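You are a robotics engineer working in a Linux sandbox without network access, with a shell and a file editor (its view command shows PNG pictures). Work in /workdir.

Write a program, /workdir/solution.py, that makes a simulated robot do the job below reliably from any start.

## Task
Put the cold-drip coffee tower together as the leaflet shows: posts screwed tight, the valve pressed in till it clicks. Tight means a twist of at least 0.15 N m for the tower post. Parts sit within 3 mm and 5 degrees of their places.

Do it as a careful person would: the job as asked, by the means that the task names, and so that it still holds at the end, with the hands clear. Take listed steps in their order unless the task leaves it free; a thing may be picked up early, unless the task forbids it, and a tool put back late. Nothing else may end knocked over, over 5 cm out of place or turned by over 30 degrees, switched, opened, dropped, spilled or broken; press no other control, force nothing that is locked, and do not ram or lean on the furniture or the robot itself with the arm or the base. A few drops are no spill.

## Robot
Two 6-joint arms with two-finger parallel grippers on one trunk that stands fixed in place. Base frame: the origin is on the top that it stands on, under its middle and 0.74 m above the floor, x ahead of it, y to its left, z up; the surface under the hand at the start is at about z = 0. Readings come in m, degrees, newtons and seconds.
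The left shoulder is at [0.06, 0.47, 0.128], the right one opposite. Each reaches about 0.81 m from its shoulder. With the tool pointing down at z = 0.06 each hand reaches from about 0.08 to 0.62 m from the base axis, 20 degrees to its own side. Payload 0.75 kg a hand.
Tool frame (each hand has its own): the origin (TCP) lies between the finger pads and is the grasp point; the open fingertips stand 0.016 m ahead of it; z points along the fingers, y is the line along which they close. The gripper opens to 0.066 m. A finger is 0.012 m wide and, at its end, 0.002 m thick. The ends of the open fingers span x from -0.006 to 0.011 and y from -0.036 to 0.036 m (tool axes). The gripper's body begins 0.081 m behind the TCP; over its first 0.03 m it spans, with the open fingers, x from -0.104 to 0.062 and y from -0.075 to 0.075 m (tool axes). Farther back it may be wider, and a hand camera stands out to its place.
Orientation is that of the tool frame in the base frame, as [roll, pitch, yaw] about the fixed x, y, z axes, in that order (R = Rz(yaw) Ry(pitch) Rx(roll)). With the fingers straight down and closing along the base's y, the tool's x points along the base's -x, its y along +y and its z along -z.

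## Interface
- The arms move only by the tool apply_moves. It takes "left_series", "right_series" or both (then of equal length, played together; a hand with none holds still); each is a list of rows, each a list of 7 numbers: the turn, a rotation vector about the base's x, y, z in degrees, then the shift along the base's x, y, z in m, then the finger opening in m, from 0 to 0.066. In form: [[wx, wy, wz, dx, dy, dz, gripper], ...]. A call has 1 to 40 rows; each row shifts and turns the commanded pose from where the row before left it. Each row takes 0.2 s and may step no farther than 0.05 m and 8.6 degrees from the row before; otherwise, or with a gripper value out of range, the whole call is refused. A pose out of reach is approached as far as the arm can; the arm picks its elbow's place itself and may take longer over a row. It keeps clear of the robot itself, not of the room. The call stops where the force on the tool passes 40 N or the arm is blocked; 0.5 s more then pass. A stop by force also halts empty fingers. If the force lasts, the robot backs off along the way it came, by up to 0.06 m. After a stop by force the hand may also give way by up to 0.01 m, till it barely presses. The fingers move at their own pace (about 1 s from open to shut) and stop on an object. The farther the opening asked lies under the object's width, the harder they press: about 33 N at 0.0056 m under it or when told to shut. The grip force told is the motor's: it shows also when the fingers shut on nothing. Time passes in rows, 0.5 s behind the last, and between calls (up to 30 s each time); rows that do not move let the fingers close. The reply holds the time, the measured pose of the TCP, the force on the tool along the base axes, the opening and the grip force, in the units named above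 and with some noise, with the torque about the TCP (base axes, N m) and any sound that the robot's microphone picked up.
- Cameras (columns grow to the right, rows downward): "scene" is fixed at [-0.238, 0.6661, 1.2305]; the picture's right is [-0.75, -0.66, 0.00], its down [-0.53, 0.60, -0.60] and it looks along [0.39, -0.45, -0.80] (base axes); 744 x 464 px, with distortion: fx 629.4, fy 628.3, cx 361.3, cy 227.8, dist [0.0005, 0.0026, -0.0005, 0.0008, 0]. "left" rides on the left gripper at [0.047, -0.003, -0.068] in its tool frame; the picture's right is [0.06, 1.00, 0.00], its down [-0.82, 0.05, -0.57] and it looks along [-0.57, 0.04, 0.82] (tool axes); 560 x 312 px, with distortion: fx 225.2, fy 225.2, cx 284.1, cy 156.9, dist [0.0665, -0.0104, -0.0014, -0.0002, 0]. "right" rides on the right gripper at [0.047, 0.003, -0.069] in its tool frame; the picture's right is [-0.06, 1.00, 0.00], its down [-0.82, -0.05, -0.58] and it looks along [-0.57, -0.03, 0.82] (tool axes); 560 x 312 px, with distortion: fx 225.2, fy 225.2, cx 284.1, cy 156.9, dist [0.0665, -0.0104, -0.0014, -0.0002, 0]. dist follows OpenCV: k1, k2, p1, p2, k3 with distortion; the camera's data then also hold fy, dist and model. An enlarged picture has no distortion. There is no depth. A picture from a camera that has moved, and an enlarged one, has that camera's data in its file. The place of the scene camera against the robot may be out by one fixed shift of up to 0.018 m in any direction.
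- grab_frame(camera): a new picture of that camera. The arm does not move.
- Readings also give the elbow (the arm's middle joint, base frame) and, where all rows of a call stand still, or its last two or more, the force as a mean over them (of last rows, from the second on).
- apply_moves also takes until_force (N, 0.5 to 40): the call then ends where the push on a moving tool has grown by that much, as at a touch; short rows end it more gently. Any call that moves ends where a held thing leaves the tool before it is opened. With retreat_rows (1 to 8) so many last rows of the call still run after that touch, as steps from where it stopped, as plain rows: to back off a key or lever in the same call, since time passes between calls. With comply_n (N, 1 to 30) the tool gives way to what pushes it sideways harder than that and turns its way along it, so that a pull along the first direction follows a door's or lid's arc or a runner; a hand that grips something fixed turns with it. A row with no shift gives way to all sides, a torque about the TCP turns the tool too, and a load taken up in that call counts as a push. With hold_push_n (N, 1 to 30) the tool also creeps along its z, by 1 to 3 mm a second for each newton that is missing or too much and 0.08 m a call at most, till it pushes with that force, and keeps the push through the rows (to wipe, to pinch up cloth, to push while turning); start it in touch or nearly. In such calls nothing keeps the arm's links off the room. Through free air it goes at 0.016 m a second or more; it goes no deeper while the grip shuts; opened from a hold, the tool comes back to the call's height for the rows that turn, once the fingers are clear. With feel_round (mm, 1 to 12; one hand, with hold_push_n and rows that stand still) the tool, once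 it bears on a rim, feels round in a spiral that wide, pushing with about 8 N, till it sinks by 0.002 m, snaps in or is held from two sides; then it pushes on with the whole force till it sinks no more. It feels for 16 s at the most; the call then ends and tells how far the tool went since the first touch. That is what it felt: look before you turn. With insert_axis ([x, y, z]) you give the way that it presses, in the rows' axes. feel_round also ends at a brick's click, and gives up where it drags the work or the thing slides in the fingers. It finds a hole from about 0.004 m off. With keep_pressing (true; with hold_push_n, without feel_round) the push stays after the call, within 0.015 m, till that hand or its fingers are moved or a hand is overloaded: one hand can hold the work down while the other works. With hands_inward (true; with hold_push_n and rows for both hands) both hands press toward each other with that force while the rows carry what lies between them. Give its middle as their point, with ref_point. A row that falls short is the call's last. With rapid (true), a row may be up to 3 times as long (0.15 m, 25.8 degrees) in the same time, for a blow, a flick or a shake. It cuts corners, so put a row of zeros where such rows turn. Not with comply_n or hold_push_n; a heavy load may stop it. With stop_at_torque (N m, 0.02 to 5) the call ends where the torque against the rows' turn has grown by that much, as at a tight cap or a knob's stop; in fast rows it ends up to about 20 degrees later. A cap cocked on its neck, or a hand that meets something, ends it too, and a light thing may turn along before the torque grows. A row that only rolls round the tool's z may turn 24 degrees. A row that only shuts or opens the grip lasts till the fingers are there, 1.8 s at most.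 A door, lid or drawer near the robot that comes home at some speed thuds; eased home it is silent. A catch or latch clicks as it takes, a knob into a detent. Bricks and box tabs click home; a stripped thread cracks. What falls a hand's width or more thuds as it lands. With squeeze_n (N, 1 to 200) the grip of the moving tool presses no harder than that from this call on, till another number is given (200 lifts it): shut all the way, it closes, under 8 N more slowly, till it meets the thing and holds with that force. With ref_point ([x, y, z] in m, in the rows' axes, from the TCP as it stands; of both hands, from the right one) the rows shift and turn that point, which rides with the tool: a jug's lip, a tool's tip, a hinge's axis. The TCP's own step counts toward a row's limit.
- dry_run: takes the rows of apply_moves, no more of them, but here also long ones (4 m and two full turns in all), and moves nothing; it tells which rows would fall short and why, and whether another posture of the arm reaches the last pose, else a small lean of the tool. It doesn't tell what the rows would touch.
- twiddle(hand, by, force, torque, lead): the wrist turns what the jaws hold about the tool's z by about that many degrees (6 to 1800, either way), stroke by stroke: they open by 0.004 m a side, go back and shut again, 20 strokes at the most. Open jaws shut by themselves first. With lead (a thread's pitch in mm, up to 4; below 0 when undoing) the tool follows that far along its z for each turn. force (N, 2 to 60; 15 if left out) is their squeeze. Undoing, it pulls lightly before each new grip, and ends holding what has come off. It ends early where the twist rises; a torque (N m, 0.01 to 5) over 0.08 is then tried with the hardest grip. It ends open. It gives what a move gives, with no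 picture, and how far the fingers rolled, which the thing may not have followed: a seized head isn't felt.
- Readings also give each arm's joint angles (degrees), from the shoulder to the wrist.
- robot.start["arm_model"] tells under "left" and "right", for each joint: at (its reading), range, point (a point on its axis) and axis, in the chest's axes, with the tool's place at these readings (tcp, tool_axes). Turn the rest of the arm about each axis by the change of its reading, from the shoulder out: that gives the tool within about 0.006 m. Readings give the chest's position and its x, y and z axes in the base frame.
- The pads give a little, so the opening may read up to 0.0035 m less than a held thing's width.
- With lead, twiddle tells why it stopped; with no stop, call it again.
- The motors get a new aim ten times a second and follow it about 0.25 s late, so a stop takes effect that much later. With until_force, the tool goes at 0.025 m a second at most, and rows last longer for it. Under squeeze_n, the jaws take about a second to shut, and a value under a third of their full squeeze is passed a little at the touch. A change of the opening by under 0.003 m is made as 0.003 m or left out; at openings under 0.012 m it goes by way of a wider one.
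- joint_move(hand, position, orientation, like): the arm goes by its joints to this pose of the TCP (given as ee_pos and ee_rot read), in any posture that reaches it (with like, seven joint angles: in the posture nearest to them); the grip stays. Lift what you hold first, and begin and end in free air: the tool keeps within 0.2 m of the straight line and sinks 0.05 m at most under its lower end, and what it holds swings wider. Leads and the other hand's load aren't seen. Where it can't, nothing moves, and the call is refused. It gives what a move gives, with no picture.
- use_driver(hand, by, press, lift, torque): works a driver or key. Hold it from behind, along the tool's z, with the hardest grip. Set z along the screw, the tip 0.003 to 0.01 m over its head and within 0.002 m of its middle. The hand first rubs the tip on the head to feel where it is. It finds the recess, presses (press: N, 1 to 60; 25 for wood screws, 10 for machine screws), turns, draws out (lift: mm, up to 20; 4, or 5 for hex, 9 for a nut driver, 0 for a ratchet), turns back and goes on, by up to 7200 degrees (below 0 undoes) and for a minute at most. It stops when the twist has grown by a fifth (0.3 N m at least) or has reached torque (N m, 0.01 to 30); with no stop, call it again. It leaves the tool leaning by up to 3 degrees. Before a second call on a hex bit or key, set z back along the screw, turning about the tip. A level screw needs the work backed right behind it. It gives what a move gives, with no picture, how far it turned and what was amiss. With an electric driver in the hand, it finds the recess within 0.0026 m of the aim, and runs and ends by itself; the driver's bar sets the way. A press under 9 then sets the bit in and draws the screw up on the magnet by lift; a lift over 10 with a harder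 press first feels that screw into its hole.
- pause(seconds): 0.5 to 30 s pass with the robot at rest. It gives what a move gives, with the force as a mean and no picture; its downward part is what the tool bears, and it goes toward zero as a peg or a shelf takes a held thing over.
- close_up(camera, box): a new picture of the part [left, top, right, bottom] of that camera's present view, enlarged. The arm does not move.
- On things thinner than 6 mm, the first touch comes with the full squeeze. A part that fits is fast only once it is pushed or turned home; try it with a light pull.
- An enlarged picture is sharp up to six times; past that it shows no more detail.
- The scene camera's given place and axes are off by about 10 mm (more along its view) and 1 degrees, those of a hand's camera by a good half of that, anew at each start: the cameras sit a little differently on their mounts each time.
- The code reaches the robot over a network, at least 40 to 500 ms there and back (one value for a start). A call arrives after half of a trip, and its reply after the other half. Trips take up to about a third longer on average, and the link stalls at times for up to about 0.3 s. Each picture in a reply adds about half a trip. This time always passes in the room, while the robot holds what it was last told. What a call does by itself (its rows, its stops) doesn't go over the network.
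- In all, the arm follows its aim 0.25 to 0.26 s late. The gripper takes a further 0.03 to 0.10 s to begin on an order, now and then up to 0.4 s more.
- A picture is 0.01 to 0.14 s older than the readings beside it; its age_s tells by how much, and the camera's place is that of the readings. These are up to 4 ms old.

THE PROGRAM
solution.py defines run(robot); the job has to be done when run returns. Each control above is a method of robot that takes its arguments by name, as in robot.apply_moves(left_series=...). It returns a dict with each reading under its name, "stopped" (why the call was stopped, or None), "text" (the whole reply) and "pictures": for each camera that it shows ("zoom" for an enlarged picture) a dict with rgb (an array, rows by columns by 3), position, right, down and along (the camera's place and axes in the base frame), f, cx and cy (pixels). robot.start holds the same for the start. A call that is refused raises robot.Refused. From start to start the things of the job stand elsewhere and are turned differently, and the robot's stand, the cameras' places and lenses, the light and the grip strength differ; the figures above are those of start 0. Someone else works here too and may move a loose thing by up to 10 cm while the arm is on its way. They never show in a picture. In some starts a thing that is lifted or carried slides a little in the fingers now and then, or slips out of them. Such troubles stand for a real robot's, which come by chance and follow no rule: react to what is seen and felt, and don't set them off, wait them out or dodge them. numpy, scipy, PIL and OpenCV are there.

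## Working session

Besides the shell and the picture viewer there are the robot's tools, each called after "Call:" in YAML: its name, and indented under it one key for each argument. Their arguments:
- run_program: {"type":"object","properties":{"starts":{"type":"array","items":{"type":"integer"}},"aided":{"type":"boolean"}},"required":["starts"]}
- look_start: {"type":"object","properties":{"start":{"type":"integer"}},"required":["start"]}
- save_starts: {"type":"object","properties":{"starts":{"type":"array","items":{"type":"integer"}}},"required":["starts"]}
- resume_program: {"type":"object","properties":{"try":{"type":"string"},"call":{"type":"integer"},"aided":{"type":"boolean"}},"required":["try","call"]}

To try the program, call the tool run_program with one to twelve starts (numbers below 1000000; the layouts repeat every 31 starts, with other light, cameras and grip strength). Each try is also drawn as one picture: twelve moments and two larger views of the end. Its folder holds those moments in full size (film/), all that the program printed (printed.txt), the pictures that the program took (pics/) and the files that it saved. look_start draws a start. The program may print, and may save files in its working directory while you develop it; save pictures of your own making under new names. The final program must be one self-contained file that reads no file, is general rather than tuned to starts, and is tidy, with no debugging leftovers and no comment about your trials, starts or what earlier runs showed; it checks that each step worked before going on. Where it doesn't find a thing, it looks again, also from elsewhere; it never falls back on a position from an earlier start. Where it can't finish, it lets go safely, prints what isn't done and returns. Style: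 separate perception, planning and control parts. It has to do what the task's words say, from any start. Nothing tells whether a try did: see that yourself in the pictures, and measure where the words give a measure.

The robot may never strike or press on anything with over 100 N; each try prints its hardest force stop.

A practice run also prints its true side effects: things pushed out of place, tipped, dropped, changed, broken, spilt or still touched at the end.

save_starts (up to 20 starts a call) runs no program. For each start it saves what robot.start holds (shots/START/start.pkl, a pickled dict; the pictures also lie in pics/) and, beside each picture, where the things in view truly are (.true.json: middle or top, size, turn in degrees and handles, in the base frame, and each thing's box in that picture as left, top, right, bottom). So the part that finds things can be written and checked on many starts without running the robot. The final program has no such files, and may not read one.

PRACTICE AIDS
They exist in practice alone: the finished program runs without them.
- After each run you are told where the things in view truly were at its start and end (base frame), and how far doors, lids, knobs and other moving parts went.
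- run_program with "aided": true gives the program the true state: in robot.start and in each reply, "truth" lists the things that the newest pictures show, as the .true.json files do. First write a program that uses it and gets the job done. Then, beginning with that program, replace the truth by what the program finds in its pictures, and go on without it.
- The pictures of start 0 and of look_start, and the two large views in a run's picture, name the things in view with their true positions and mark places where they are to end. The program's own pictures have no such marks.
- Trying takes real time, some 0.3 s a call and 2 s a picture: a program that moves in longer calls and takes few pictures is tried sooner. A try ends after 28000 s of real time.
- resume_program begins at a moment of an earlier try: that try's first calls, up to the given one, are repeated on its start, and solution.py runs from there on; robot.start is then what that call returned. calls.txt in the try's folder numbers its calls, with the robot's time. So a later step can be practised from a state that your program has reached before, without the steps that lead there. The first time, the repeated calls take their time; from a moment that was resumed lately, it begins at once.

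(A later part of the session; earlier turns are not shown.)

```bash
cd /workdir && cat src/50_room.py src/52_views.py src/54_grasps.py src/56_errands.py
```

```text
# ======================================================================================
# PLANNING
# ======================================================================================

USABLE_RANGE = np.array([[-150, 150], [-80, 64], [30, 168], [-150, 150], [13, 121], [-167, 167]]) * DEG
FOLDED = np.array([[0, -35, 110, 0, 70, 0], [0, -52, 150, 0, 45, 0], [0, -20, 135, 0, 35, 0]]) * DEG
RAISED = np.array([[0, -35, 85, 0, 70, 0], [0, -10, 60, 0, 85, 0]]) * DEG


def strain(q):
    """How awkward postures are: zero well inside the joints' ranges, infinite outside them."""
    margin = np.minimum(q - USABLE_RANGE[:, 0], USABLE_RANGE[:, 1] - q)
    cost = np.sum(np.maximum(1 - margin / (15 * DEG), 0) ** 2, axis=-1)
    return np.where(np.all(margin > 0, axis=-1), cost, np.inf)


def at_waist(q, waist):
    return np.append(waist, q[1:])


@functools.lru_cache(maxsize=512)
def probes(solid, spacing):
    return solid.skin(spacing)


class Room:
    """All that one arm, and what it holds, has to keep clear of."""
    FAR = 0.04
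    MARGINS = np.array([15, 15, 15, 15, 15, 7, 1.5, 5, 0]) * MM     # as in `arm_shapes`, then the load

    def __init__(self, world, hand, but=(), other_arm=None, caution=1):
        self.flaws, self.hand, self.margins = world.flaws[hand], hand, caution * self.MARGINS
        other = OTHER_HAND[hand]
        links = world.links(other) if other_arm is None else world.flaws[other].links(other_arm)
        items = FIXTURES + [(LINKS[0], world.links(hand)[0])] + arm_shapes(links, world.link.opening(other))
        items += [(thing.shape, world.pose(thing)) for thing in world.placed()
                  if thing.bearer != hand and thing not in but]
        self.solids = [(solid, inverse(pose)) for shape, pose in items for solid in shape.bulk]
        skins = [carry(pose, probes(solid, solid.radius / 3)) for shape, pose in items for solid in shape.bulk]
        self.low = np.array([skin.min(axis=0) for skin in skins])
        self.high = np.array([skin.max(axis=0) for skin in skins])

    def clearance(self, q, opening, load=None):
        """For each posture, the room to spare toward things and toward the table.

        The load is a shape and its pose in the tool's axes.
        """
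        links = self.flaws.links(q)
        shapes = arm_shapes(links, opening) + ([(load[0], links[-1] @ load[1])] if load else [])
        moving = [(solid, poses, margin) for (shape, poses), margin in zip(shapes, self.margins) for solid in shape.bulk]
        things, table = np.full((2, len(q)), self.FAR)
        for solid, poses, margin in moving[3:]:
            points = probes(solid, max(5 * MM, 1.3 * margin, solid.radius / 12))
            table = np.minimum(table, (poses[:, Z, :3] @ points.T + poses[:, Z, 3:]).min(axis=1) - margin)
            centres = carry(poses, solid.centre[None])
            apart = length(np.maximum(np.maximum(self.low - centres, centres - self.high), 0)) - solid.radius - margin
            for k in np.argsort(apart.min(axis=0)):
                rows = np.flatnonzero((apart[:, k] < things) & (things > -5 * MM))
                if len(rows):
                    things[rows] = np.minimum(things[rows], self._gap(k, poses[rows], points, margin + things[rows]) - margin)
        return things, table

    def _gap(self, k, poses, points, of_interest):
        solid, to_solid = self.solids[k]
        spots = carry(poses, points)
        outside = np.maximum(self.low[k] - spots, spots - self.high[k]).max(axis=2)
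        near = outside < np.maximum(of_interest, 0)[:, None]
        gaps = np.full(near.shape, np.inf)
        gaps[near] = np.maximum(solid.distance(carry(to_solid, spots[near])), outside[near])
        return gaps.min(axis=1)

    def cost(self, tools, opening):
        """How poor each tool pose is to be at: infinite where it is out of reach or collides."""
        q = self.flaws.readings(tools)
        cost = strain(q)
        rows = np.flatnonzero(np.isfinite(cost))
        if len(rows):
            things, table = self.clearance(q[rows], opening)
            least = np.minimum(things, table)
            cost[rows] += 2 * np.maximum(1 - things / (12 * MM), 0) ** 2
            cost[rows] += np.where(least > 0, 3 * np.maximum(1 - least / (2.5 * MM), 0) ** 2, np.inf)
        return cost


def travel_between(a, b):
    return length((a - b) * [0.5, 0.5, 0.4, 0.15, 0.2, 0.08])


def waypoints(room, start, goal):
    """Postures that a path may go through: above and behind its ends, folded up, and some at random."""
    tools = room.flaws.links(np.array([start, goal]))[-1]
    poses = [shift(z=height) @ tools for height in (0.04, 0.08, 0.13, 0.19, 0.26)]
    poses += [tools @ shift(z=-distance) for distance in (0.05, 0.11)]
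    lifted = room.flaws.readings(np.concatenate(poses))
    shoulder_back = [end - np.eye(6)[SHOULDER] * angle * DEG for end in (start, goal) for angle in (10, 22, 36)]
    folded = np.array([posture + np.array([1, 0, 0, 0, 0, 1]) * (start + share * (goal - start))
                       for posture in (FOLDED[0], *RAISED) for share in (0, 0.5, 1)])
    random = np.random.default_rng(0)
    nodes = np.vstack([lifted, shoulder_back, folded])
    nodes = nodes[np.isfinite(strain(nodes))]
    nodes = np.vstack([nodes, random.choice(nodes, 30) + random.normal(0, 12 * DEG, (30, 6))])
    return np.vstack([start, goal, nodes[np.isfinite(strain(nodes))]])


def route(room, start, goal, opening, load, margin):
    """A short path of postures that keeps the margin, or near its ends as much as there is there."""
    ends = room.flaws.links(np.array([start, goal]))[-1]
    at_ends = np.minimum(*room.clearance(np.array([start, goal]), opening, load)) - 1.5 * MM

    def spare(q):
        tools = room.flaws.links(q)[-1]
        away = length(tools[:, None, :3, 3] - ends[:, :3, 3]) + 0.1 * length(tools[:, None, :3, X] - ends[:, :3, X])
        needed = np.minimum(np.min(at_ends + 0.12 * np.maximum(away - 0.03, 0), axis=1), margin)
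        return np.minimum(*room.clearance(q, opening, load)) - needed

    nodes = waypoints(room, start, goal)
    nodes = nodes[spare(nodes) >= 0]
    lengths = travel_between(nodes[:, None], nodes) + 0.03
    free = set()
    for _ in range(250):
        _, before = csgraph.dijkstra(lengths, indices=0, return_predecessors=True)
        path = [1]
        while path[0] > 0:
            path.insert(0, before[path[0]])
        if path[0] < 0:
            break
        for a, b in zip(path, path[1:]):
            if (a, b) not in free:
                q = np.linspace(nodes[a], nodes[b], int(lengths[a, b] / 0.014) + 2)
                if spare(q[::4]).min() < 0 or spare(q).min() < 0:
                    lengths[a, b] = lengths[b, a] = np.inf
                    break
                free.add((a, b))
        else:
            return nodes[path[1:]]
    raise Trouble(f"the {room.hand} arm has no free path")
EYE = shift(0.047, 0, -0.068) @ turn(Y, -21 * DEG)      # looks just past the fingertips


def bearing(hand, point):
    x, y = point[:2] - SHOULDERS[hand][:2]
    return np.arctan2(y, x)


def viewpoint(room, target, distance, blockers, seen_from):
    """A posture from which the hand's camera has a free view of the target, unlike the postures given."""
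    choices = itertools.product((-50, -25, 0, 25, 50), (35, 50, 65, 80), (-55, 0, 55), (1, 1.25))
    aside, elevation, roll, farther = np.array(list(choices)).T
    eyes = (shift(*target) @ turn(Z, bearing(room.hand, target) + aside * DEG) @ turn(Y, (90 + elevation) * DEG)
            @ turn(Z, roll * DEG) @ shift(z=-distance * farther))
    q = room.flaws.readings(eyes @ inverse(EYE))
    cost = strain(q) + 3 * (farther - 1) + ((elevation - 58) / 30) ** 2 + 0.002 * (np.abs(aside) + np.abs(roll))
    for earlier in seen_from:
        cost += 3 * np.exp(-np.nan_to_num(length((q - earlier) * [2, 1, 1, 1, 1, 0.6]) / (45 * DEG)) ** 2)
    for k in np.flatnonzero(np.isfinite(cost)):
        around = target + 0.025 * np.array([[0, 0, 0], [1, 0, 0], [-1, 0, 0], [0, 1, 0], [0, -1, 0]]) - eyes[k, :3, 3]
        cost[k] += 4 * hidden(around, [(shape, shift(*-eyes[k, :3, 3]) @ pose) for shape, pose in blockers]).mean()
    for k in np.argsort(cost)[:np.isfinite(cost).sum()]:
        if np.min(room.clearance(q[k:k + 1], FULLY_OPEN)) >= Room.FAR:
            return q[k]
    return None


def parking(hand, eye, points, weights):
    """Folded postures, those first in which the arm hides least of the points from the eye."""
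    outward = 1 if hand == "left" else -1
    postures = np.array([at_waist(q, outward * waist * DEG) for q in FOLDED[1:] for waist in range(-15, 121, 15)])
    joints = np.stack([link_poses(hand, postures)[k][:, :3, 3] for k in (SHOULDER, ELBOW, WRIST_PITCH, -1)], axis=1)
    spine = np.linspace(joints[:, :-1], joints[:, 1:], 6, axis=1).reshape(len(postures), -1, 3) - eye
    missed_by = np.sum(spine ** 2, axis=2)[..., None] - (spine @ unit(points - eye).T) ** 2
    covered = (missed_by < 0.055 ** 2).any(axis=1) @ weights / weights.sum()
    return postures[np.argsort(covered + 0.005 * np.abs(postures[:, WAIST]))]
@dataclass(frozen=True)
class Pinch:
    """A place at which a part can be taken, in millimetres; the fingertips go `reach` past it."""
    height: float
    width: float
    reach: float = 5
    at: tuple = (0, 0)
    yaws: tuple = tuple(range(0, 360, 15))
    cost: float = 0.0
    on_pad: float = 2       # where along the tool's x the pads meet the part


SHELF_PINCHES = [Pinch(8, 56, 4, (-26, 0), (0, 180), 0.2), Pinch(8, 56, 4, (26, 0), (0, 180), 0.2),
                 Pinch(8, 32, 4, (0, 43), (90, 270)), Pinch(8, 32, 4, (0, 62), (90, 270), 0.7)]
PINCHES = {
    CARAFE: [Pinch(64, 54, 6)],
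    FUNNEL: [Pinch(14, 58)],
    DARK_SHELF: SHELF_PINCHES,
    POST: [Pinch(74, 22, 8, on_pad=0), Pinch(50, 22, 8, cost=1.5, on_pad=0)],
    CUP: [Pinch(64, 54, 7), Pinch(40, 54, 7, cost=1.5)],
    STONE: [Pinch(38.5, 12, 4)],
    DISH: [Pinch(14, 58)],
    PALE_SHELF: SHELF_PINCHES,
    VALVE: [Pinch(33, 48)],
    FLASK: [Pinch(73, 54)],
    LID: [Pinch(23, 18, 4), Pinch(10.5, 56, 3, cost=2)],
}
STANDOFF = 45 * MM


@dataclass(frozen=True)
class Grasp:
    """A way to hold a part: the tool leans about the line between the pads, away from the part's axis."""
    pinch: Pinch
    lean: float
    yaw: float

    @property
    def width(self):
        return self.pinch.width * MM

    @property
    def opening(self):
        return min(self.width + 14 * MM, FULLY_OPEN)

    @property
    def release(self):
        return self.width + 6 * MM

    @property
    def point(self):
        return np.array([*self.pinch.at, self.pinch.height]) * MM

    def tool(self):
        """The tool's pose in the part's axes."""
        return (shift(*self.point) @ turn(Z, self.yaw * DEG) @ turn(Y, (180 - self.lean) * DEG)
                @ shift(-self.pinch.on_pad * MM, 0, self.pinch.reach * MM - FINGERTIP))


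@functools.cache
def grasps_of(shape):
    """All the grasps that the open hand can come to, along its own axis, without touching the part."""
    grasps = []
    for pinch, lean in itertools.product(PINCHES[shape], range(-170, 181, 10)):
        for yaws in [pinch.yaws] if shape.round else [(yaw,) for yaw in pinch.yaws]:
            grasp = Grasp(pinch, lean, yaws[0])
            hand = np.vstack([part.skin for part in (GRIPPER_BODY, *fingers(grasp.opening))])
            hand = np.vstack([hand - back * UP for back in (0, 0.015, 0.03)])
            if shape.distance(carry(grasp.tool, hand[length(hand) < 0.15])).min() > 2 * MM:
                grasps += [Grasp(pinch, lean, yaw) for yaw in yaws]
    return grasps


def levelled(shape, pose):
    """A round part's pose, spun about its axis so that its y is level."""
    if not shape.round or abs(pose[Z, Z]) > 0.995:
        return pose
    return pose @ turn(Z, np.arctan2(pose[Z, Y], pose[Z, X]))


def way_costs(room, tools, opening, taking):
    """The cost of working at each tool pose and of rising from it; in taking, also of coming along its axis."""
    slant = np.arccos(np.clip(-tools[:, Z, Z], -1, 1))
    costs = np.where(slant < 75 * DEG, (slant / (40 * DEG)) ** 2, np.inf)
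    ways = [(tools, 1), (shift(z=0.03) @ tools, 0.3)]
    if taking:
        costs[np.abs(tools[:, Z, Y]) > 0.3] = np.inf
        ways += [(tools @ shift(z=-back), 0.15) for back in (STANDOFF, STANDOFF / 2)]
    for way, weight in ways:
        rows = np.flatnonzero(np.isfinite(costs))
        costs[rows] += weight * room.cost(way[rows], opening)
    return costs


def grasp_costs(room, shape, pose, taking):
    """The cost of each of a shape's grasps, for taking it from this pose or for putting it there."""
    costs = []
    for pinch, grasps in itertools.groupby(grasps_of(shape), lambda grasp: grasp.pinch):
        grasps = list(grasps)
        tools = pose @ np.array([grasp.tool for grasp in grasps])
        costs.append(pinch.cost / 2 + way_costs(room, tools, grasps[0].opening if taking else grasps[0].release, taking))
    return np.concatenate(costs)


def best_of_like(shape, costs):
    """For each grasp, the least cost among those that hold the part alike; more if there is little choice."""
    if not shape.round:
        return costs
    alike = costs.reshape(-1, len(Pinch.yaws))
    return np.repeat(alike.min(axis=1) + 2 / np.maximum(np.isfinite(alike).sum(axis=1), 1) ** 2, len(Pinch.yaws))


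@dataclass(frozen=True)
class Seat:
    """Where a part is let go: a pose on its support (None for the table), into which it goes by `depth`."""
    support: object
    local: np.ndarray
    depth: float
    drops: tuple = (0.0,)       # the heights from which it may fall into place
    twist: float = 0.0          # how far it is turned clockwise before it is let go
    proud: float = 0.0          # how much deeper it goes when it is screwed or pressed home

    def pose(self, world):
        return world.pose(self.support) @ self.local

    def takes(self, world, thing, drop=0.0):
        """Whether the thing is in this seat, or the drop above it."""
        error = nudge_between(shift(z=drop) @ self.pose(world), world.pose(thing), thing.shape.round)
        level = -self.proud - 6 * MM < error[Z] < min(3.5 * MM, self.depth / 2)
        return level and length(error[:2]) < 5 * MM and length(error[3:]) < 5 * DEG


DROP_COST = 150


def seating_costs(room, shape, pose, seat):
    """The cost of each of a shape's grasps, for putting it on the seat, which is at this pose."""
    costs = [np.mean([grasp_costs(room, shape, shift(z=drop) @ pose @ turn(Z, -twist), False)
                      for twist in {0, seat.twist}], axis=0) + DROP_COST * drop for drop in seat.drops]
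    return best_of_like(shape, np.min(costs, axis=0))


def placements(room, thing, grasp, pose, seat):
    """The poses, best first, at which a held thing can be let go on the seat, spun any way that is alike."""
    spins = np.arange(0, 360 if thing.shape.round else 1, 10) * DEG
    goals = np.concatenate([shift(z=drop) @ pose @ turn(Z, spins) for drop in seat.drops])
    tools = [goals @ turn(Z, -twist) @ inverse(thing.local) for twist in {0, seat.twist}]
    costs = sum(way_costs(room, way, grasp.release, False) for way in tools)
    costs += DROP_COST * np.repeat(seat.drops, len(spins))
    costs[~(np.ptp(room.flaws.readings(np.array(tools)), axis=0).max(axis=1) < np.pi)] = np.inf
    return goals[np.argsort(costs)[:np.isfinite(costs).sum()]]


@dataclass(frozen=True)
class Stroke:
    """A way to turn a standing post: come to it by `entry`, change to `grasp`, and swing about the post."""
    entry: Grasp
    grasp: Grasp
    back: float         # how far it can swing counterclockwise from the grasp's yaw
    sweep: float        # and then clockwise
    cost: float


TURNING_PINCHES = [PINCHES[POST][0], PINCHES[POST][1], Pinch(26, 22, 8, on_pad=0)]


def best_stroke(room, pose):
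    """The stroke that gets most turning done. The pose of the post must not be spun."""
    yaw = bearing(room.hand, pose[:3, 3]) / DEG
    entries = [Grasp(TURNING_PINCHES[0], lean, yaw) for lean in range(0, 70, 10)]
    costs = way_costs(room, pose @ np.array([entry.tool for entry in entries]), entries[0].opening, True)
    entry, spins = entries[costs.argmin()], np.arange(-165, 166, 5) * DEG
    strokes = [Stroke(entry, entry, 0, 0, np.inf)]
    for pinch, lean in itertools.product(TURNING_PINCHES, (0, 15, 25, 35, 45, 55)):
        grasp = Grasp(pinch, lean, yaw)
        if (lean > 0 and pinch is TURNING_PINCHES[-1]) or strokes[-1].sweep > 1.5 * np.pi:
            continue
        tools = pose @ turn(Z, spins) @ grasp.tool
        steady = np.append(np.abs(np.diff(room.flaws.readings(tools), axis=0)).max(axis=1) < 15 * DEG, True)
        runs, _ = ndimage.label(np.isfinite(room.cost(tools, grasp.opening)) & steady)
        free = spins[(runs == runs[len(spins) // 2]) & (runs > 0)]
        if len(free) > 6:
            cost = costs.min() + 2 * np.pi / np.ptp(free) + lean / 40 + pinch.cost / 10
            strokes.append(Stroke(entry, grasp, free.max(), np.ptp(free), cost))
    return min(strokes, key=lambda stroke: stroke.cost)


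POKE_POINT = np.array([3 * MM, 0, FINGERTIP])


def best_poke(room, point):
    """The cost and the tool pose for pressing down on a point with the shut fingers."""
    lean, aside = np.array(list(itertools.product(range(0, 70, 10), range(-45, 46, 15)))).T * DEG
    tools = shift(*point) @ turn(Z, bearing(room.hand, point) + aside) @ turn(Y, np.pi - lean) @ shift(*-POKE_POINT)
    costs = way_costs(room, shift(z=7 * MM) @ tools, 0, False) + 0.1 * np.abs(aside)
    return costs.min(), tools[costs.argmin()]


@dataclass(eq=False)
class Errand:
    """A hand takes a thing by a grasp and sets it on a seat."""
    cost: float
    hand: str
    thing: Thing
    grasp: Grasp
    seat: Seat


DETOUR_COST = 4.5


def rests(world, thing):
    """Seats on free parts of the table, at the most upright attitude in which the thing rests safely."""
    shape = thing.shape
    spots = np.array(list(itertools.product(np.arange(0.13, 0.52, 0.02), np.arange(-0.4, 0.41, 0.02), [0.01])))
    others = FIXTURES + [(other.shape, world.pose(other)) for other in world.placed() if other is not thing]
    space = np.min([other.distance(carry(inverse(pose), spots)) for other, pose in others], axis=0) - shape.radius
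    chosen = []
    for k in np.argsort(0.03 * length(spots - [0.3, 0, 0]) - np.minimum(space, 0.06)):
        if space[k] > 0.01 and all(length(spots[k] - other) > 0.1 for other in chosen):
            chosen.append(spots[k])
    ways = attitudes(shape, [resting_tilts(shape)[shape is VALVE]])[::4]
    return [Seat(None, shift(*spot[:2]) @ way, 0.01) for spot in chosen[:10 if len(ways) == 1 else 5] for way in ways]


def dislikes(failures, hand, shape):
    """An extra cost for each of a shape's grasps that is like one that has failed."""
    turns = np.array([grasp.tool[:3, :3] for grasp in grasps_of(shape)])
    unlike = [3 - np.sum(turns * errand.grasp.tool[:3, :3], axis=(1, 2))
              for errand in failures if errand.hand == hand and errand.thing.shape is shape]
    return sum(0.3 + 1.5 * np.exp(-5 * difference) for difference in unlike)


class Dispatcher:
    """Chooses by which hand and grasp, and by way of which rest on the table, a part gets to its seat."""

    def __init__(self, world, rooms, shape, seat):
        self.world, self.rooms, self.shape, self.seat = world, rooms, shape, seat
        self.seating = self._setting(seat)

    def _setting(self, seat):
        return {hand: seating_costs(room, self.shape, seat.pose(self.world), seat) for hand, room in self.rooms.items()}

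    def _taking(self, pose):
        return {hand: grasp_costs(room, self.shape, levelled(self.shape, pose), True) for hand, room in self.rooms.items()}

    def _onward(self, rest):
        return min((costs + self.seating[hand]).min() for hand, costs in self._taking(rest.local).items())

    def _best(self, thing, taking, seat, setting, extra=0):
        costs = np.array([taking[hand] + setting[hand] for hand in HANDS]) + extra
        row, column = np.unravel_index(costs.argmin(), costs.shape)
        return Errand(costs[row, column], HANDS[row], thing, grasps_of(self.shape)[column], seat)

    def errand(self, thing, failures):
        """The best errand for a thing that lies about; its cost is infinite if there is none."""
        taking = {hand: costs + dislikes(failures, hand, self.shape)
                  for hand, costs in self._taking(self.world.pose(thing)).items()}
        best = self._best(thing, taking, self.seat, self.seating)
        least = sum(min(costs.min() for costs in part.values()) for part in (taking, self.seating))
        for rest in rests(self.world, thing):
            if best.cost > least + DETOUR_COST and np.isfinite(onward := self._onward(rest)):
                detour = self._best(thing, taking, rest, self._setting(rest), onward + DETOUR_COST)
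                best = min(best, detour, key=lambda errand: errand.cost)
        return best

    def ways_down(self, thing, grasp):
        """The rests on which a held thing can be put down, best first."""
        column, options = grasps_of(self.shape).index(grasp), []
        for rest in rests(self.world, thing):
            cost = seating_costs(self.rooms[thing.bearer], self.shape, rest.local, rest)[column]
            if np.isfinite(cost):
                options.append((cost + min(self._onward(rest), 30), rest))
        return [rest for _, rest in sorted(options, key=lambda option: option[0])]
```

```bash
cd /workdir && cat src/40_estimate.py src/45_world.py
```

```text
@dataclass(eq=False)
class Unknown:
    """Some numbers that are believed to be near zero, within `doubt`."""
    doubt: np.ndarray
    value: np.ndarray
    index: np.ndarray


def moved_to(slopes, lever):
    """Slopes of a nudge, restated for an origin that lies `lever` away."""
    moved = slopes.copy()
    moved[:3] -= cross_matrix(lever) @ slopes[3:]
    return moved


class Place:
    """A pose, given against a parent place up to an unknown nudge."""

    def __init__(self, parent, nominal, unknown=None):
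        self.parent, self.nominal, self.unknown = parent, nominal, unknown

    @property
    def local(self):
        return nudged(self.nominal, self.unknown.value) if self.unknown else self.nominal

    def locate(self, known):
        """The pose in the base frame, the slopes of its nudge, and the unknowns' indices that these are for."""
        if self not in known:
            known[self] = self._locate(known)
        return known[self]

    def _locate(self, known):
        parent, slopes, index = (np.eye(4), np.zeros((6, 0)), np.zeros(0, int))
        if self.parent:
            parent, slopes, index = self.parent.locate(known)
        pose = parent @ self.local
        slopes = moved_to(slopes, pose[:3, 3] - parent[:3, 3])
        if self.unknown:
            slopes = np.hstack([slopes, np.kron(np.eye(2), parent[:3, :3])])
            index = np.concatenate([index, self.unknown.index])
        return pose, slopes, index

    @property
    def pose(self):
        return self.locate({})[0]


class Flaws:
    """How an arm truly stands against its readings: its foot is a little off, and so is each joint."""
    FOOT = [2.5 * MM, 2 * MM, 0.8 * MM, 0.1 * DEG, 0.2 * DEG, 0.3 * DEG]
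    JOINTS = np.array([0.8, 0.7, 0.7, 2.5, 1.8, 2.5]) * DEG

    def __init__(self, hand, estimate):
        self.hand = hand
        self.foot = Place(None, np.eye(4), estimate.unknown(self.FOOT))
        self.offsets = estimate.unknown(self.JOINTS)

    def links(self, q):
        """The true poses of the links and the tool at these readings."""
        return list(self.foot.local @ np.array(link_poses(self.hand, q + self.offsets.value)))

    def readings(self, tool):
        """The readings at which the tool truly has this pose."""
        return joints_for(self.hand, inverse(self.foot.local) @ tool) - self.offsets.value


class Stance(Place):
    """The tool's true place at one reading of the joints; its own nudge is what the flaws don't explain."""
    DOUBT = [0.25 * MM] * 3 + [0.08 * DEG] * 3

    def __init__(self, flaws, q, estimate):
        super().__init__(flaws.foot, None, estimate.unknown(self.DOUBT))
        self.flaws, self.q = flaws, q

    def _locate(self, known):
        foot, slopes, index = self.parent.locate(known)
        links = self.flaws.links(self.q)
        tcp = links[-1][:3, 3]
        slopes = np.hstack([moved_to(slopes, tcp - foot[:3, 3]), joint_twists(links, tcp), np.eye(6)])
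        index = np.concatenate([index, self.flaws.offsets.index, self.unknown.index])
        return nudged(links[-1], self.unknown.value), slopes, index


def relate(viewer, place, known):
    """One place in another's axes: the pose, the slopes of its nudge, and their unknowns' indices."""
    viewer_pose, viewer_slopes, viewer_index = viewer.locate(known)
    pose, slopes, index = place.locate(known)
    slopes = np.hstack([slopes, -moved_to(viewer_slopes, pose[:3, 3] - viewer_pose[:3, 3])])
    index, column = np.unique(np.concatenate([index, viewer_index]), return_inverse=True)
    slopes = np.kron(np.eye(2), viewer_pose[:3, :3].T) @ slopes @ np.eye(len(index))[column]
    return inverse(viewer_pose) @ pose, slopes, index


@dataclass(eq=False)
class Sighting:
    camera: Place
    place: Place
    match: Match
    thing: object
    misfit: float = 0.0


class Estimate:
    """The least-squares account of all sightings: where things are, and how arms and cameras err."""
    FADING = 0.25

    def __init__(self):
        self.unknowns, self.sightings = [], []
        self.covariance = np.zeros((0, 0))
        self.earlier_values, self.earlier_information = np.zeros(0), np.zeros((0, 0))

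    def unknown(self, doubt):
        doubt = np.array(doubt, float)
        self.unknowns.append(Unknown(doubt, 0 * doubt, len(self.covariance) + np.arange(len(doubt))))
        self.covariance = linalg.block_diag(self.covariance, np.diag(doubt ** 2))
        return self.unknowns[-1]

    def expect(self, viewer, place):
        """One place's pose in another's axes, and the spread of that."""
        pose, slopes, index = relate(viewer, place, {})
        return pose, slopes @ self.covariance[np.ix_(index, index)] @ slopes.T

    def _residual(self, sighting, known):
        pose, slopes, index = relate(sighting.camera, sighting.place, known)
        match = sighting.match
        residual = match.weights @ nudge_between(match.pose, pose, sighting.thing.shape.round) - match.pull
        return residual, match.weights @ slopes, index

    def add(self, sighting, limit):
        """Takes a sighting in at once, unless it goes against what is known by more than the limit."""
        residual, slopes, index = self._residual(sighting, {})
        shared = self.covariance[:, index] @ slopes.T
        expected = np.linalg.inv(slopes @ shared[index] + np.eye(6))
        sighting.misfit = residual @ expected @ residual
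        if sighting.misfit > limit:
            return False
        self.sightings.append(sighting)
        self.covariance -= shared @ expected @ shared.T
        self._step(-shared @ expected @ residual)
        return True

    def _step(self, step):
        for unknown in self.unknowns:
            unknown.value = unknown.value + step[unknown.index]

    def solve(self, rounds=2):
        """Weighs all sightings anew, giving less weight to those that disagree with the rest."""
        doubt = np.concatenate([unknown.doubt for unknown in self.unknowns])
        fresh = doubt[len(self.earlier_values):]
        for _ in range(rounds):
            information = linalg.block_diag(self.earlier_information, np.diag(fresh ** -2.0))
            values = np.concatenate([unknown.value for unknown in self.unknowns])
            demand = information @ (np.append(self.earlier_values, 0 * fresh) - values)
            known = {}
            for sighting in self.sightings:
                residual, slopes, index = self._residual(sighting, known)
                sighting.misfit = residual @ residual
                weighted = slopes.T / (1 + (sighting.misfit / 20) ** 2)
                information[np.ix_(index, index)] += weighted @ slopes
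                demand[index] -= weighted @ residual
            scale = np.outer(doubt, doubt)
            self.covariance = np.linalg.inv(information * scale) * scale
            self._step(self.covariance @ demand)

    def sum_up(self, unknowns):
        """Keeps what the sightings tell of these unknowns, a little faded, and forgets all else."""
        index = np.concatenate([unknown.index for unknown in unknowns])
        doubt = np.concatenate([unknown.doubt for unknown in unknowns])
        scale = np.outer(doubt, doubt)
        information = (1 - self.FADING) * np.linalg.inv(self.covariance[np.ix_(index, index)] / scale)
        information += self.FADING * np.eye(len(index))
        self.covariance, self.earlier_information = np.linalg.inv(information) * scale, information / scale
        self.earlier_values = np.concatenate([unknown.value for unknown in unknowns])
        self.unknowns, self.sightings = unknowns, []
        for unknown, new_index in zip(unknowns, np.arange(len(index)).reshape(-1, 6)):
            unknown.index = new_index




def camera_pose(picture):
    left, _, right = np.linalg.svd(np.column_stack([picture["right"], picture["down"], picture["along"]]))
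    return frame(left @ right, picture["position"])


def doubt(along, up, lean, spin):
    """A doubt about a pose, from millimetres along and across a level face and degrees of lean and spin."""
    return np.array([along * MM, along * MM, up * MM, lean * DEG, lean * DEG, spin * DEG])


class Camera:
    """A camera's mount, on the stand or on a hand, and its lens."""

    def __init__(self, name, link, estimate):
        picture = link.reading["pictures"][name]
        self.lens = View(picture)
        self.white = self.lens.white
        self.mount = camera_pose(picture)
        if name in HANDS:
            self.mount = inverse(link.tool(name)) @ self.mount
        self.unknown = estimate.unknown(doubt(4.5, 7, 0.45, 0.45) if name in HANDS else doubt(13, 13, 0.9, 0.9))

    def box_round(self, points):
        """The part of the camera's view that shows the points (camera axes), in the view's proportions."""
        size = self.lens.size
        pixels = self.lens.project(points[points[:, Z] > 0.02]).clip(0, size)
        if len(pixels) == 0:
            return [0, 0, *size.tolist()]
        half = size / 2 * np.clip(1.15 * np.max(np.ptp(pixels, axis=0) / size), 1 / 6, 1)
        middle = np.clip((pixels.min(axis=0) + pixels.max(axis=0)) / 2, half, size - half)
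        return np.concatenate([middle - half, middle + half]).round().astype(int).tolist()


@dataclass(eq=False)
class Thing:
    """A thing on the table, in a hand or seated on another thing; or one whose place is not known."""
    shape: Shape
    bearer: object = None       # None for the table, a hand's name, or a Thing
    nominal: np.ndarray = None  # the pose of its pivot in the bearer's axes
    unknown: Unknown = None
    pivot: np.ndarray = None
    last_seen: np.ndarray = None
    turned: float = 0.0         # how far it has been screwed on

    @property
    def known(self):
        return self.nominal is not None

    @property
    def seated(self):
        return isinstance(self.bearer, Thing)

    def place_on(self, parent):
        return Place(Place(parent, self.nominal, self.unknown), shift(*-self.pivot))

    @property
    def local(self):
        return self.place_on(None).pose


@dataclass(eq=False)
class Shot:
    """A view, with the places that the camera and the hands had when it was taken."""
    name: str
    view: View
    camera: Place
    stances: dict
    openings: dict
    verdicts: dict = field(default_factory=dict)


class World:
    """What is known of the things and of the robot's own flaws, and the means to find out more."""
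    SLACK = np.diag(doubt(0.4, 0.4, 0.3, 0.3)) ** 2
    GATE = 45

    def __init__(self, link, shapes):
        self.link, self.estimate = link, Estimate()
        self.flaws = {hand: Flaws(hand, self.estimate) for hand in HANDS}
        self.cameras = {name: Camera(name, link, self.estimate) for name in ("scene", *HANDS)}
        self.finger_errors = {hand: self.estimate.unknown(doubt(0.5, 1.2, 0.5, 0.5)) for hand in HANDS}
        self.things = [Thing(shape) for shape in shapes]
        self._stances = {}

    # Where things are

    def links(self, hand):
        return self.flaws[hand].links(self.link.joints(hand))

    def tool(self, hand):
        return self.links(hand)[-1]

    def mount(self, name):
        return nudged(self.cameras[name].mount, self.cameras[name].unknown.value)

    def pose(self, thing):
        """The pose of a thing, a hand or (for None) the table."""
        if isinstance(thing, Thing):
            return self.pose(thing.bearer) @ thing.local
        return self.tool(thing) if thing else np.eye(4)

    def centre(self, thing):
        return carry(self.pose(thing), thing.shape.centre[None])[0]

    def held_by(self, hand):
        return next((thing for thing in self.things if thing.bearer == hand), None)

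    def root(self, thing):
        return self.root(thing.bearer) if thing.seated else thing

    def placed(self):
        return [thing for thing in self.things if self.root(thing).known]

    def lost(self):
        return [thing for thing in self.things if not thing.known]

    def assume(self, thing, pose, how_far, bearer=None, pivot=None):
        """Starts afresh on a thing's place: near this pose, borne by the bearer, turning about the pivot."""
        thing.bearer, thing.pivot = bearer, thing.shape.centre if pivot is None else pivot
        thing.nominal = inverse(self.pose(bearer)) @ pose @ shift(*thing.pivot)
        thing.unknown = self.estimate.unknown(how_far)

    def assume_loose(self, thing, pose, along, spin=3):
        """As `assume`, for a thing that stands flat on the table or else lies some other way."""
        shelf_like = thing.shape in (DARK_SHELF, PALE_SHELF)
        if tilt_of(pose) < 7 * DEG and abs(pose[Z, 3]) < 10 * MM and not shelf_like:
            flat = shift(*pose[:2, 3]) @ turn(Z, np.arctan2(pose[Y, X], pose[X, X]))
            self.assume(thing, flat, doubt(along, 0.15, 0.08, spin), pivot=np.zeros(3))
        else:
            self.assume(thing, pose, doubt(along, min(along, 8), min(along, 6), max(spin, min(along, 6))))

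    def loosen(self, thing, how_far):
        """Allows for a thing having moved a little on its bearer."""
        self.assume(thing, self.pose(thing), how_far, thing.bearer, thing.pivot)

    def loosen_on_table(self, thing, along):
        """Allows for a thing having been pushed by some millimetres."""
        if self.stands_flat(thing):
            self.assume_loose(thing, self.pose(thing), along, spin=0.5 * along)
        else:
            self.loosen(thing, doubt(along, 0.75 * along, 0.75 * along, 0.75 * along))

    def stands_flat(self, thing):
        pose = self.pose(thing)
        return thing.bearer is None and tilt_of(pose) < 1 * DEG and abs(pose[Z, 3]) < 2 * MM

    def lose(self, thing):
        thing.last_seen = self.centre(thing)
        thing.bearer = thing.nominal = None

    def sum_up(self):
        """Closes the account of the shots so far; they can't be read again."""
        unknowns = [camera.unknown for camera in self.cameras.values()] + list(self.finger_errors.values())
        unknowns += [unknown for flaws in self.flaws.values() for unknown in (flaws.foot.unknown, flaws.offsets)]
        self.estimate.sum_up(unknowns + [thing.unknown for thing in self.things if thing.known])
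        self._stances = {}

    # Taking pictures

    def photograph(self, name, points=None):
        """A close-up round the points (base frame), or of all that the camera sees."""
        camera = self.cameras[name]
        to_camera = inverse(self.pose(name if name in HANDS else None) @ self.mount(name))
        box = camera.box_round(np.zeros((0, 3)) if points is None else carry(to_camera, points))
        return self._shot(name, self.link.close_up(name, box))

    def panorama(self):
        """The whole work area as the scene camera sees it, put together from close-ups."""
        lens, pose = self.cameras["scene"].lens, self.mount("scene")
        corners = np.array(list(itertools.product(*WORK_AREA.T, (0, 0.12))))
        pixels = lens.project(carry(inverse(pose), corners)).clip(0, lens.size)
        low, span = pixels.min(axis=0), np.ptp(pixels, axis=0)
        magnification = 950 * length(pose[:3, 3] - corners.mean(axis=0)) / lens.focal
        counts = np.ceil(span * magnification / lens.size - 0.25).clip(1).astype(int)
        tile = np.minimum(lens.size * (np.max(span / counts / lens.size) + 0.01), lens.size)
        starts = np.linspace(low, low + span - tile, counts.max()).clip(0, lens.size - tile)
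        starts = [np.linspace(starts[0, k], starts[-1, k], counts[k]) for k in (X, Y)]
        boxes = [np.concatenate([start, start + tile]).astype(int).tolist() for start in itertools.product(*starts)]
        return self._shot("scene", mosaic([self.link.close_up("scene", box) for box in boxes]))

    def _shot(self, name, picture):
        for hand in HANDS:
            q = self.link.joints(hand)
            if hand not in self._stances or np.abs(q - self._stances[hand].q).max() > 0.2 * DEG:
                self._stances[hand] = Stance(self.flaws[hand], q, self.estimate)
        camera, view = self.cameras[name], View(picture)
        place = Place(self._stances.get(name), camera.mount, camera.unknown)
        view.balance(place.pose, camera.white)
        camera.white = view.white
        return Shot(name, view, place, dict(self._stances), {hand: self.link.opening(hand) for hand in HANDS})

    def _place(self, thing, shot):
        if isinstance(thing, Thing):
            return thing.place_on(self._place(thing.bearer, shot))
        return shot.stances.get(thing)

    def surroundings(self, shot, but=None):
        """The robot and the known things as shapes and poses in the shot's camera axes."""
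        items = FIXTURES + [(thing.shape, self._place(thing, shot).pose) for thing in self.placed() if thing is not but]
        for hand, stance in shot.stances.items():
            shapes = arm_shapes(self.flaws[hand].links(stance.q), shot.openings[hand])
            items += shapes[-2:] if hand == shot.name else shapes
        to_camera = inverse(shot.camera.pose)
        return [(shape, to_camera @ pose) for shape, pose in items]

    # Reading pictures

    def observe(self, shot, thing):
        """True if the shot shows the thing where it is expected, False if not, None if it can't tell."""
        if (thing, thing.unknown) not in shot.verdicts or not shot.verdicts[thing, thing.unknown]:
            shot.verdicts[thing, thing.unknown] = self._observe(shot, thing)
        return shot.verdicts[thing, thing.unknown]

    def _observe(self, shot, thing):
        place, shape = self._place(thing, shot), thing.shape
        guess, spread = self.estimate.expect(shot.camera, place)
        points = carry(guess, shape.skin)
        if shot.view.shows(points).mean() < 0.2 or shot.view.focal * shape.radius < 13 * length(points[0]):
            return None
        blockers = [item for item in self.surroundings(shot, thing) if not item[0].clear]
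        for slack in (self.SLACK, 30 * self.SLACK):
            match = match_shape(shot.view, shape, guess, spread + slack, blockers)
            if match is None or match.share < 0.25:
                return None
            if match.support > 0.55 and self.estimate.add(Sighting(shot.camera, place, match, thing), self.GATE):
                return True
            if match.share < 0.55:
                return None
        return False

    def review(self, shot, first=()):
        """Observes all known things, the given ones first and the largest next; returns the verdicts."""
        things = sorted(self.placed(), key=lambda thing: (thing not in first, thing.shape.clear, -thing.shape.radius))
        furniture = (LEAFLET, RACK, BLOCK)
        return {thing: self.observe(shot, thing) for thing in things if thing.shape not in furniture}

    def look(self, name, things, around=()):
        """Takes a close-up of the things and of the points around, and reviews it."""
        points = np.vstack([carry(self.pose(thing), thing.shape.skin) for thing in things] + list(around))
        shot = self.photograph(name, points)
        return shot, self.review(shot, things)

    def look_harder(self, shots, thing, usual):
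        """Searches the shots ever farther round a thing's place, beyond the usual doubt; True if it is seen."""
        for times in (2.5, 6):
            self.loosen(thing, usual * times)
            if any([self.observe(shot, thing) for shot in shots]):
                return True
        self.loosen(thing, usual)
        return False

    def observe_fingers(self, shot):
        """Ties a hand's camera to its fingertips."""
        ends, roots = fingers(shot.openings[shot.name])
        place = Place(shot.stances[shot.name], np.eye(4), self.finger_errors[shot.name])
        guess, spread = self.estimate.expect(shot.camera, place)
        match = match_shape(shot.view, ends, guess, spread + self.SLACK, [(roots, guess)])
        return bool(match and match.support > 0.5
                    and self.estimate.add(Sighting(shot.camera, place, match, Thing(ends)), self.GATE))

    def find(self, shots, things=None, along=15):
        """Searches the shots for the lost things, and keeps each find that the shots bear out."""
        for shot in shots:
            lost = [thing for thing in things or self.things if not thing.known]
            if not lost:
                return
            view = View(shot.view.picture)
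            view.white = shot.view.white
            for shape, pose in self.surroundings(shot):
                view.claim(shape, pose)
            for find in identify(view, shot.camera.pose, [thing.shape for thing in lost]):
                thing = next(thing for thing in lost if thing.shape is find.shape and not thing.known)
                self.assume_loose(thing, find.pose, along)
                self.confirm(sorted(shots, key=lambda other: other is not shot), [thing])

    def confirm(self, shots, things=None):
        """Forgets the things that the shots speak against."""
        for thing in things or self.placed():
            verdicts = [self.observe(shot, thing) for shot in shots]
            if verdicts.count(False) > max(verdicts.count(True) - 1, 0):
                self.disown(thing)

    def disown(self, thing):
        """Forgets a find that turned out wrong, along with what was concluded from it."""
        self.estimate.sightings = [sighting for sighting in self.estimate.sightings
                                   if sighting.thing is not thing]
        self.lose(thing)
        self.estimate.solve(1)
```

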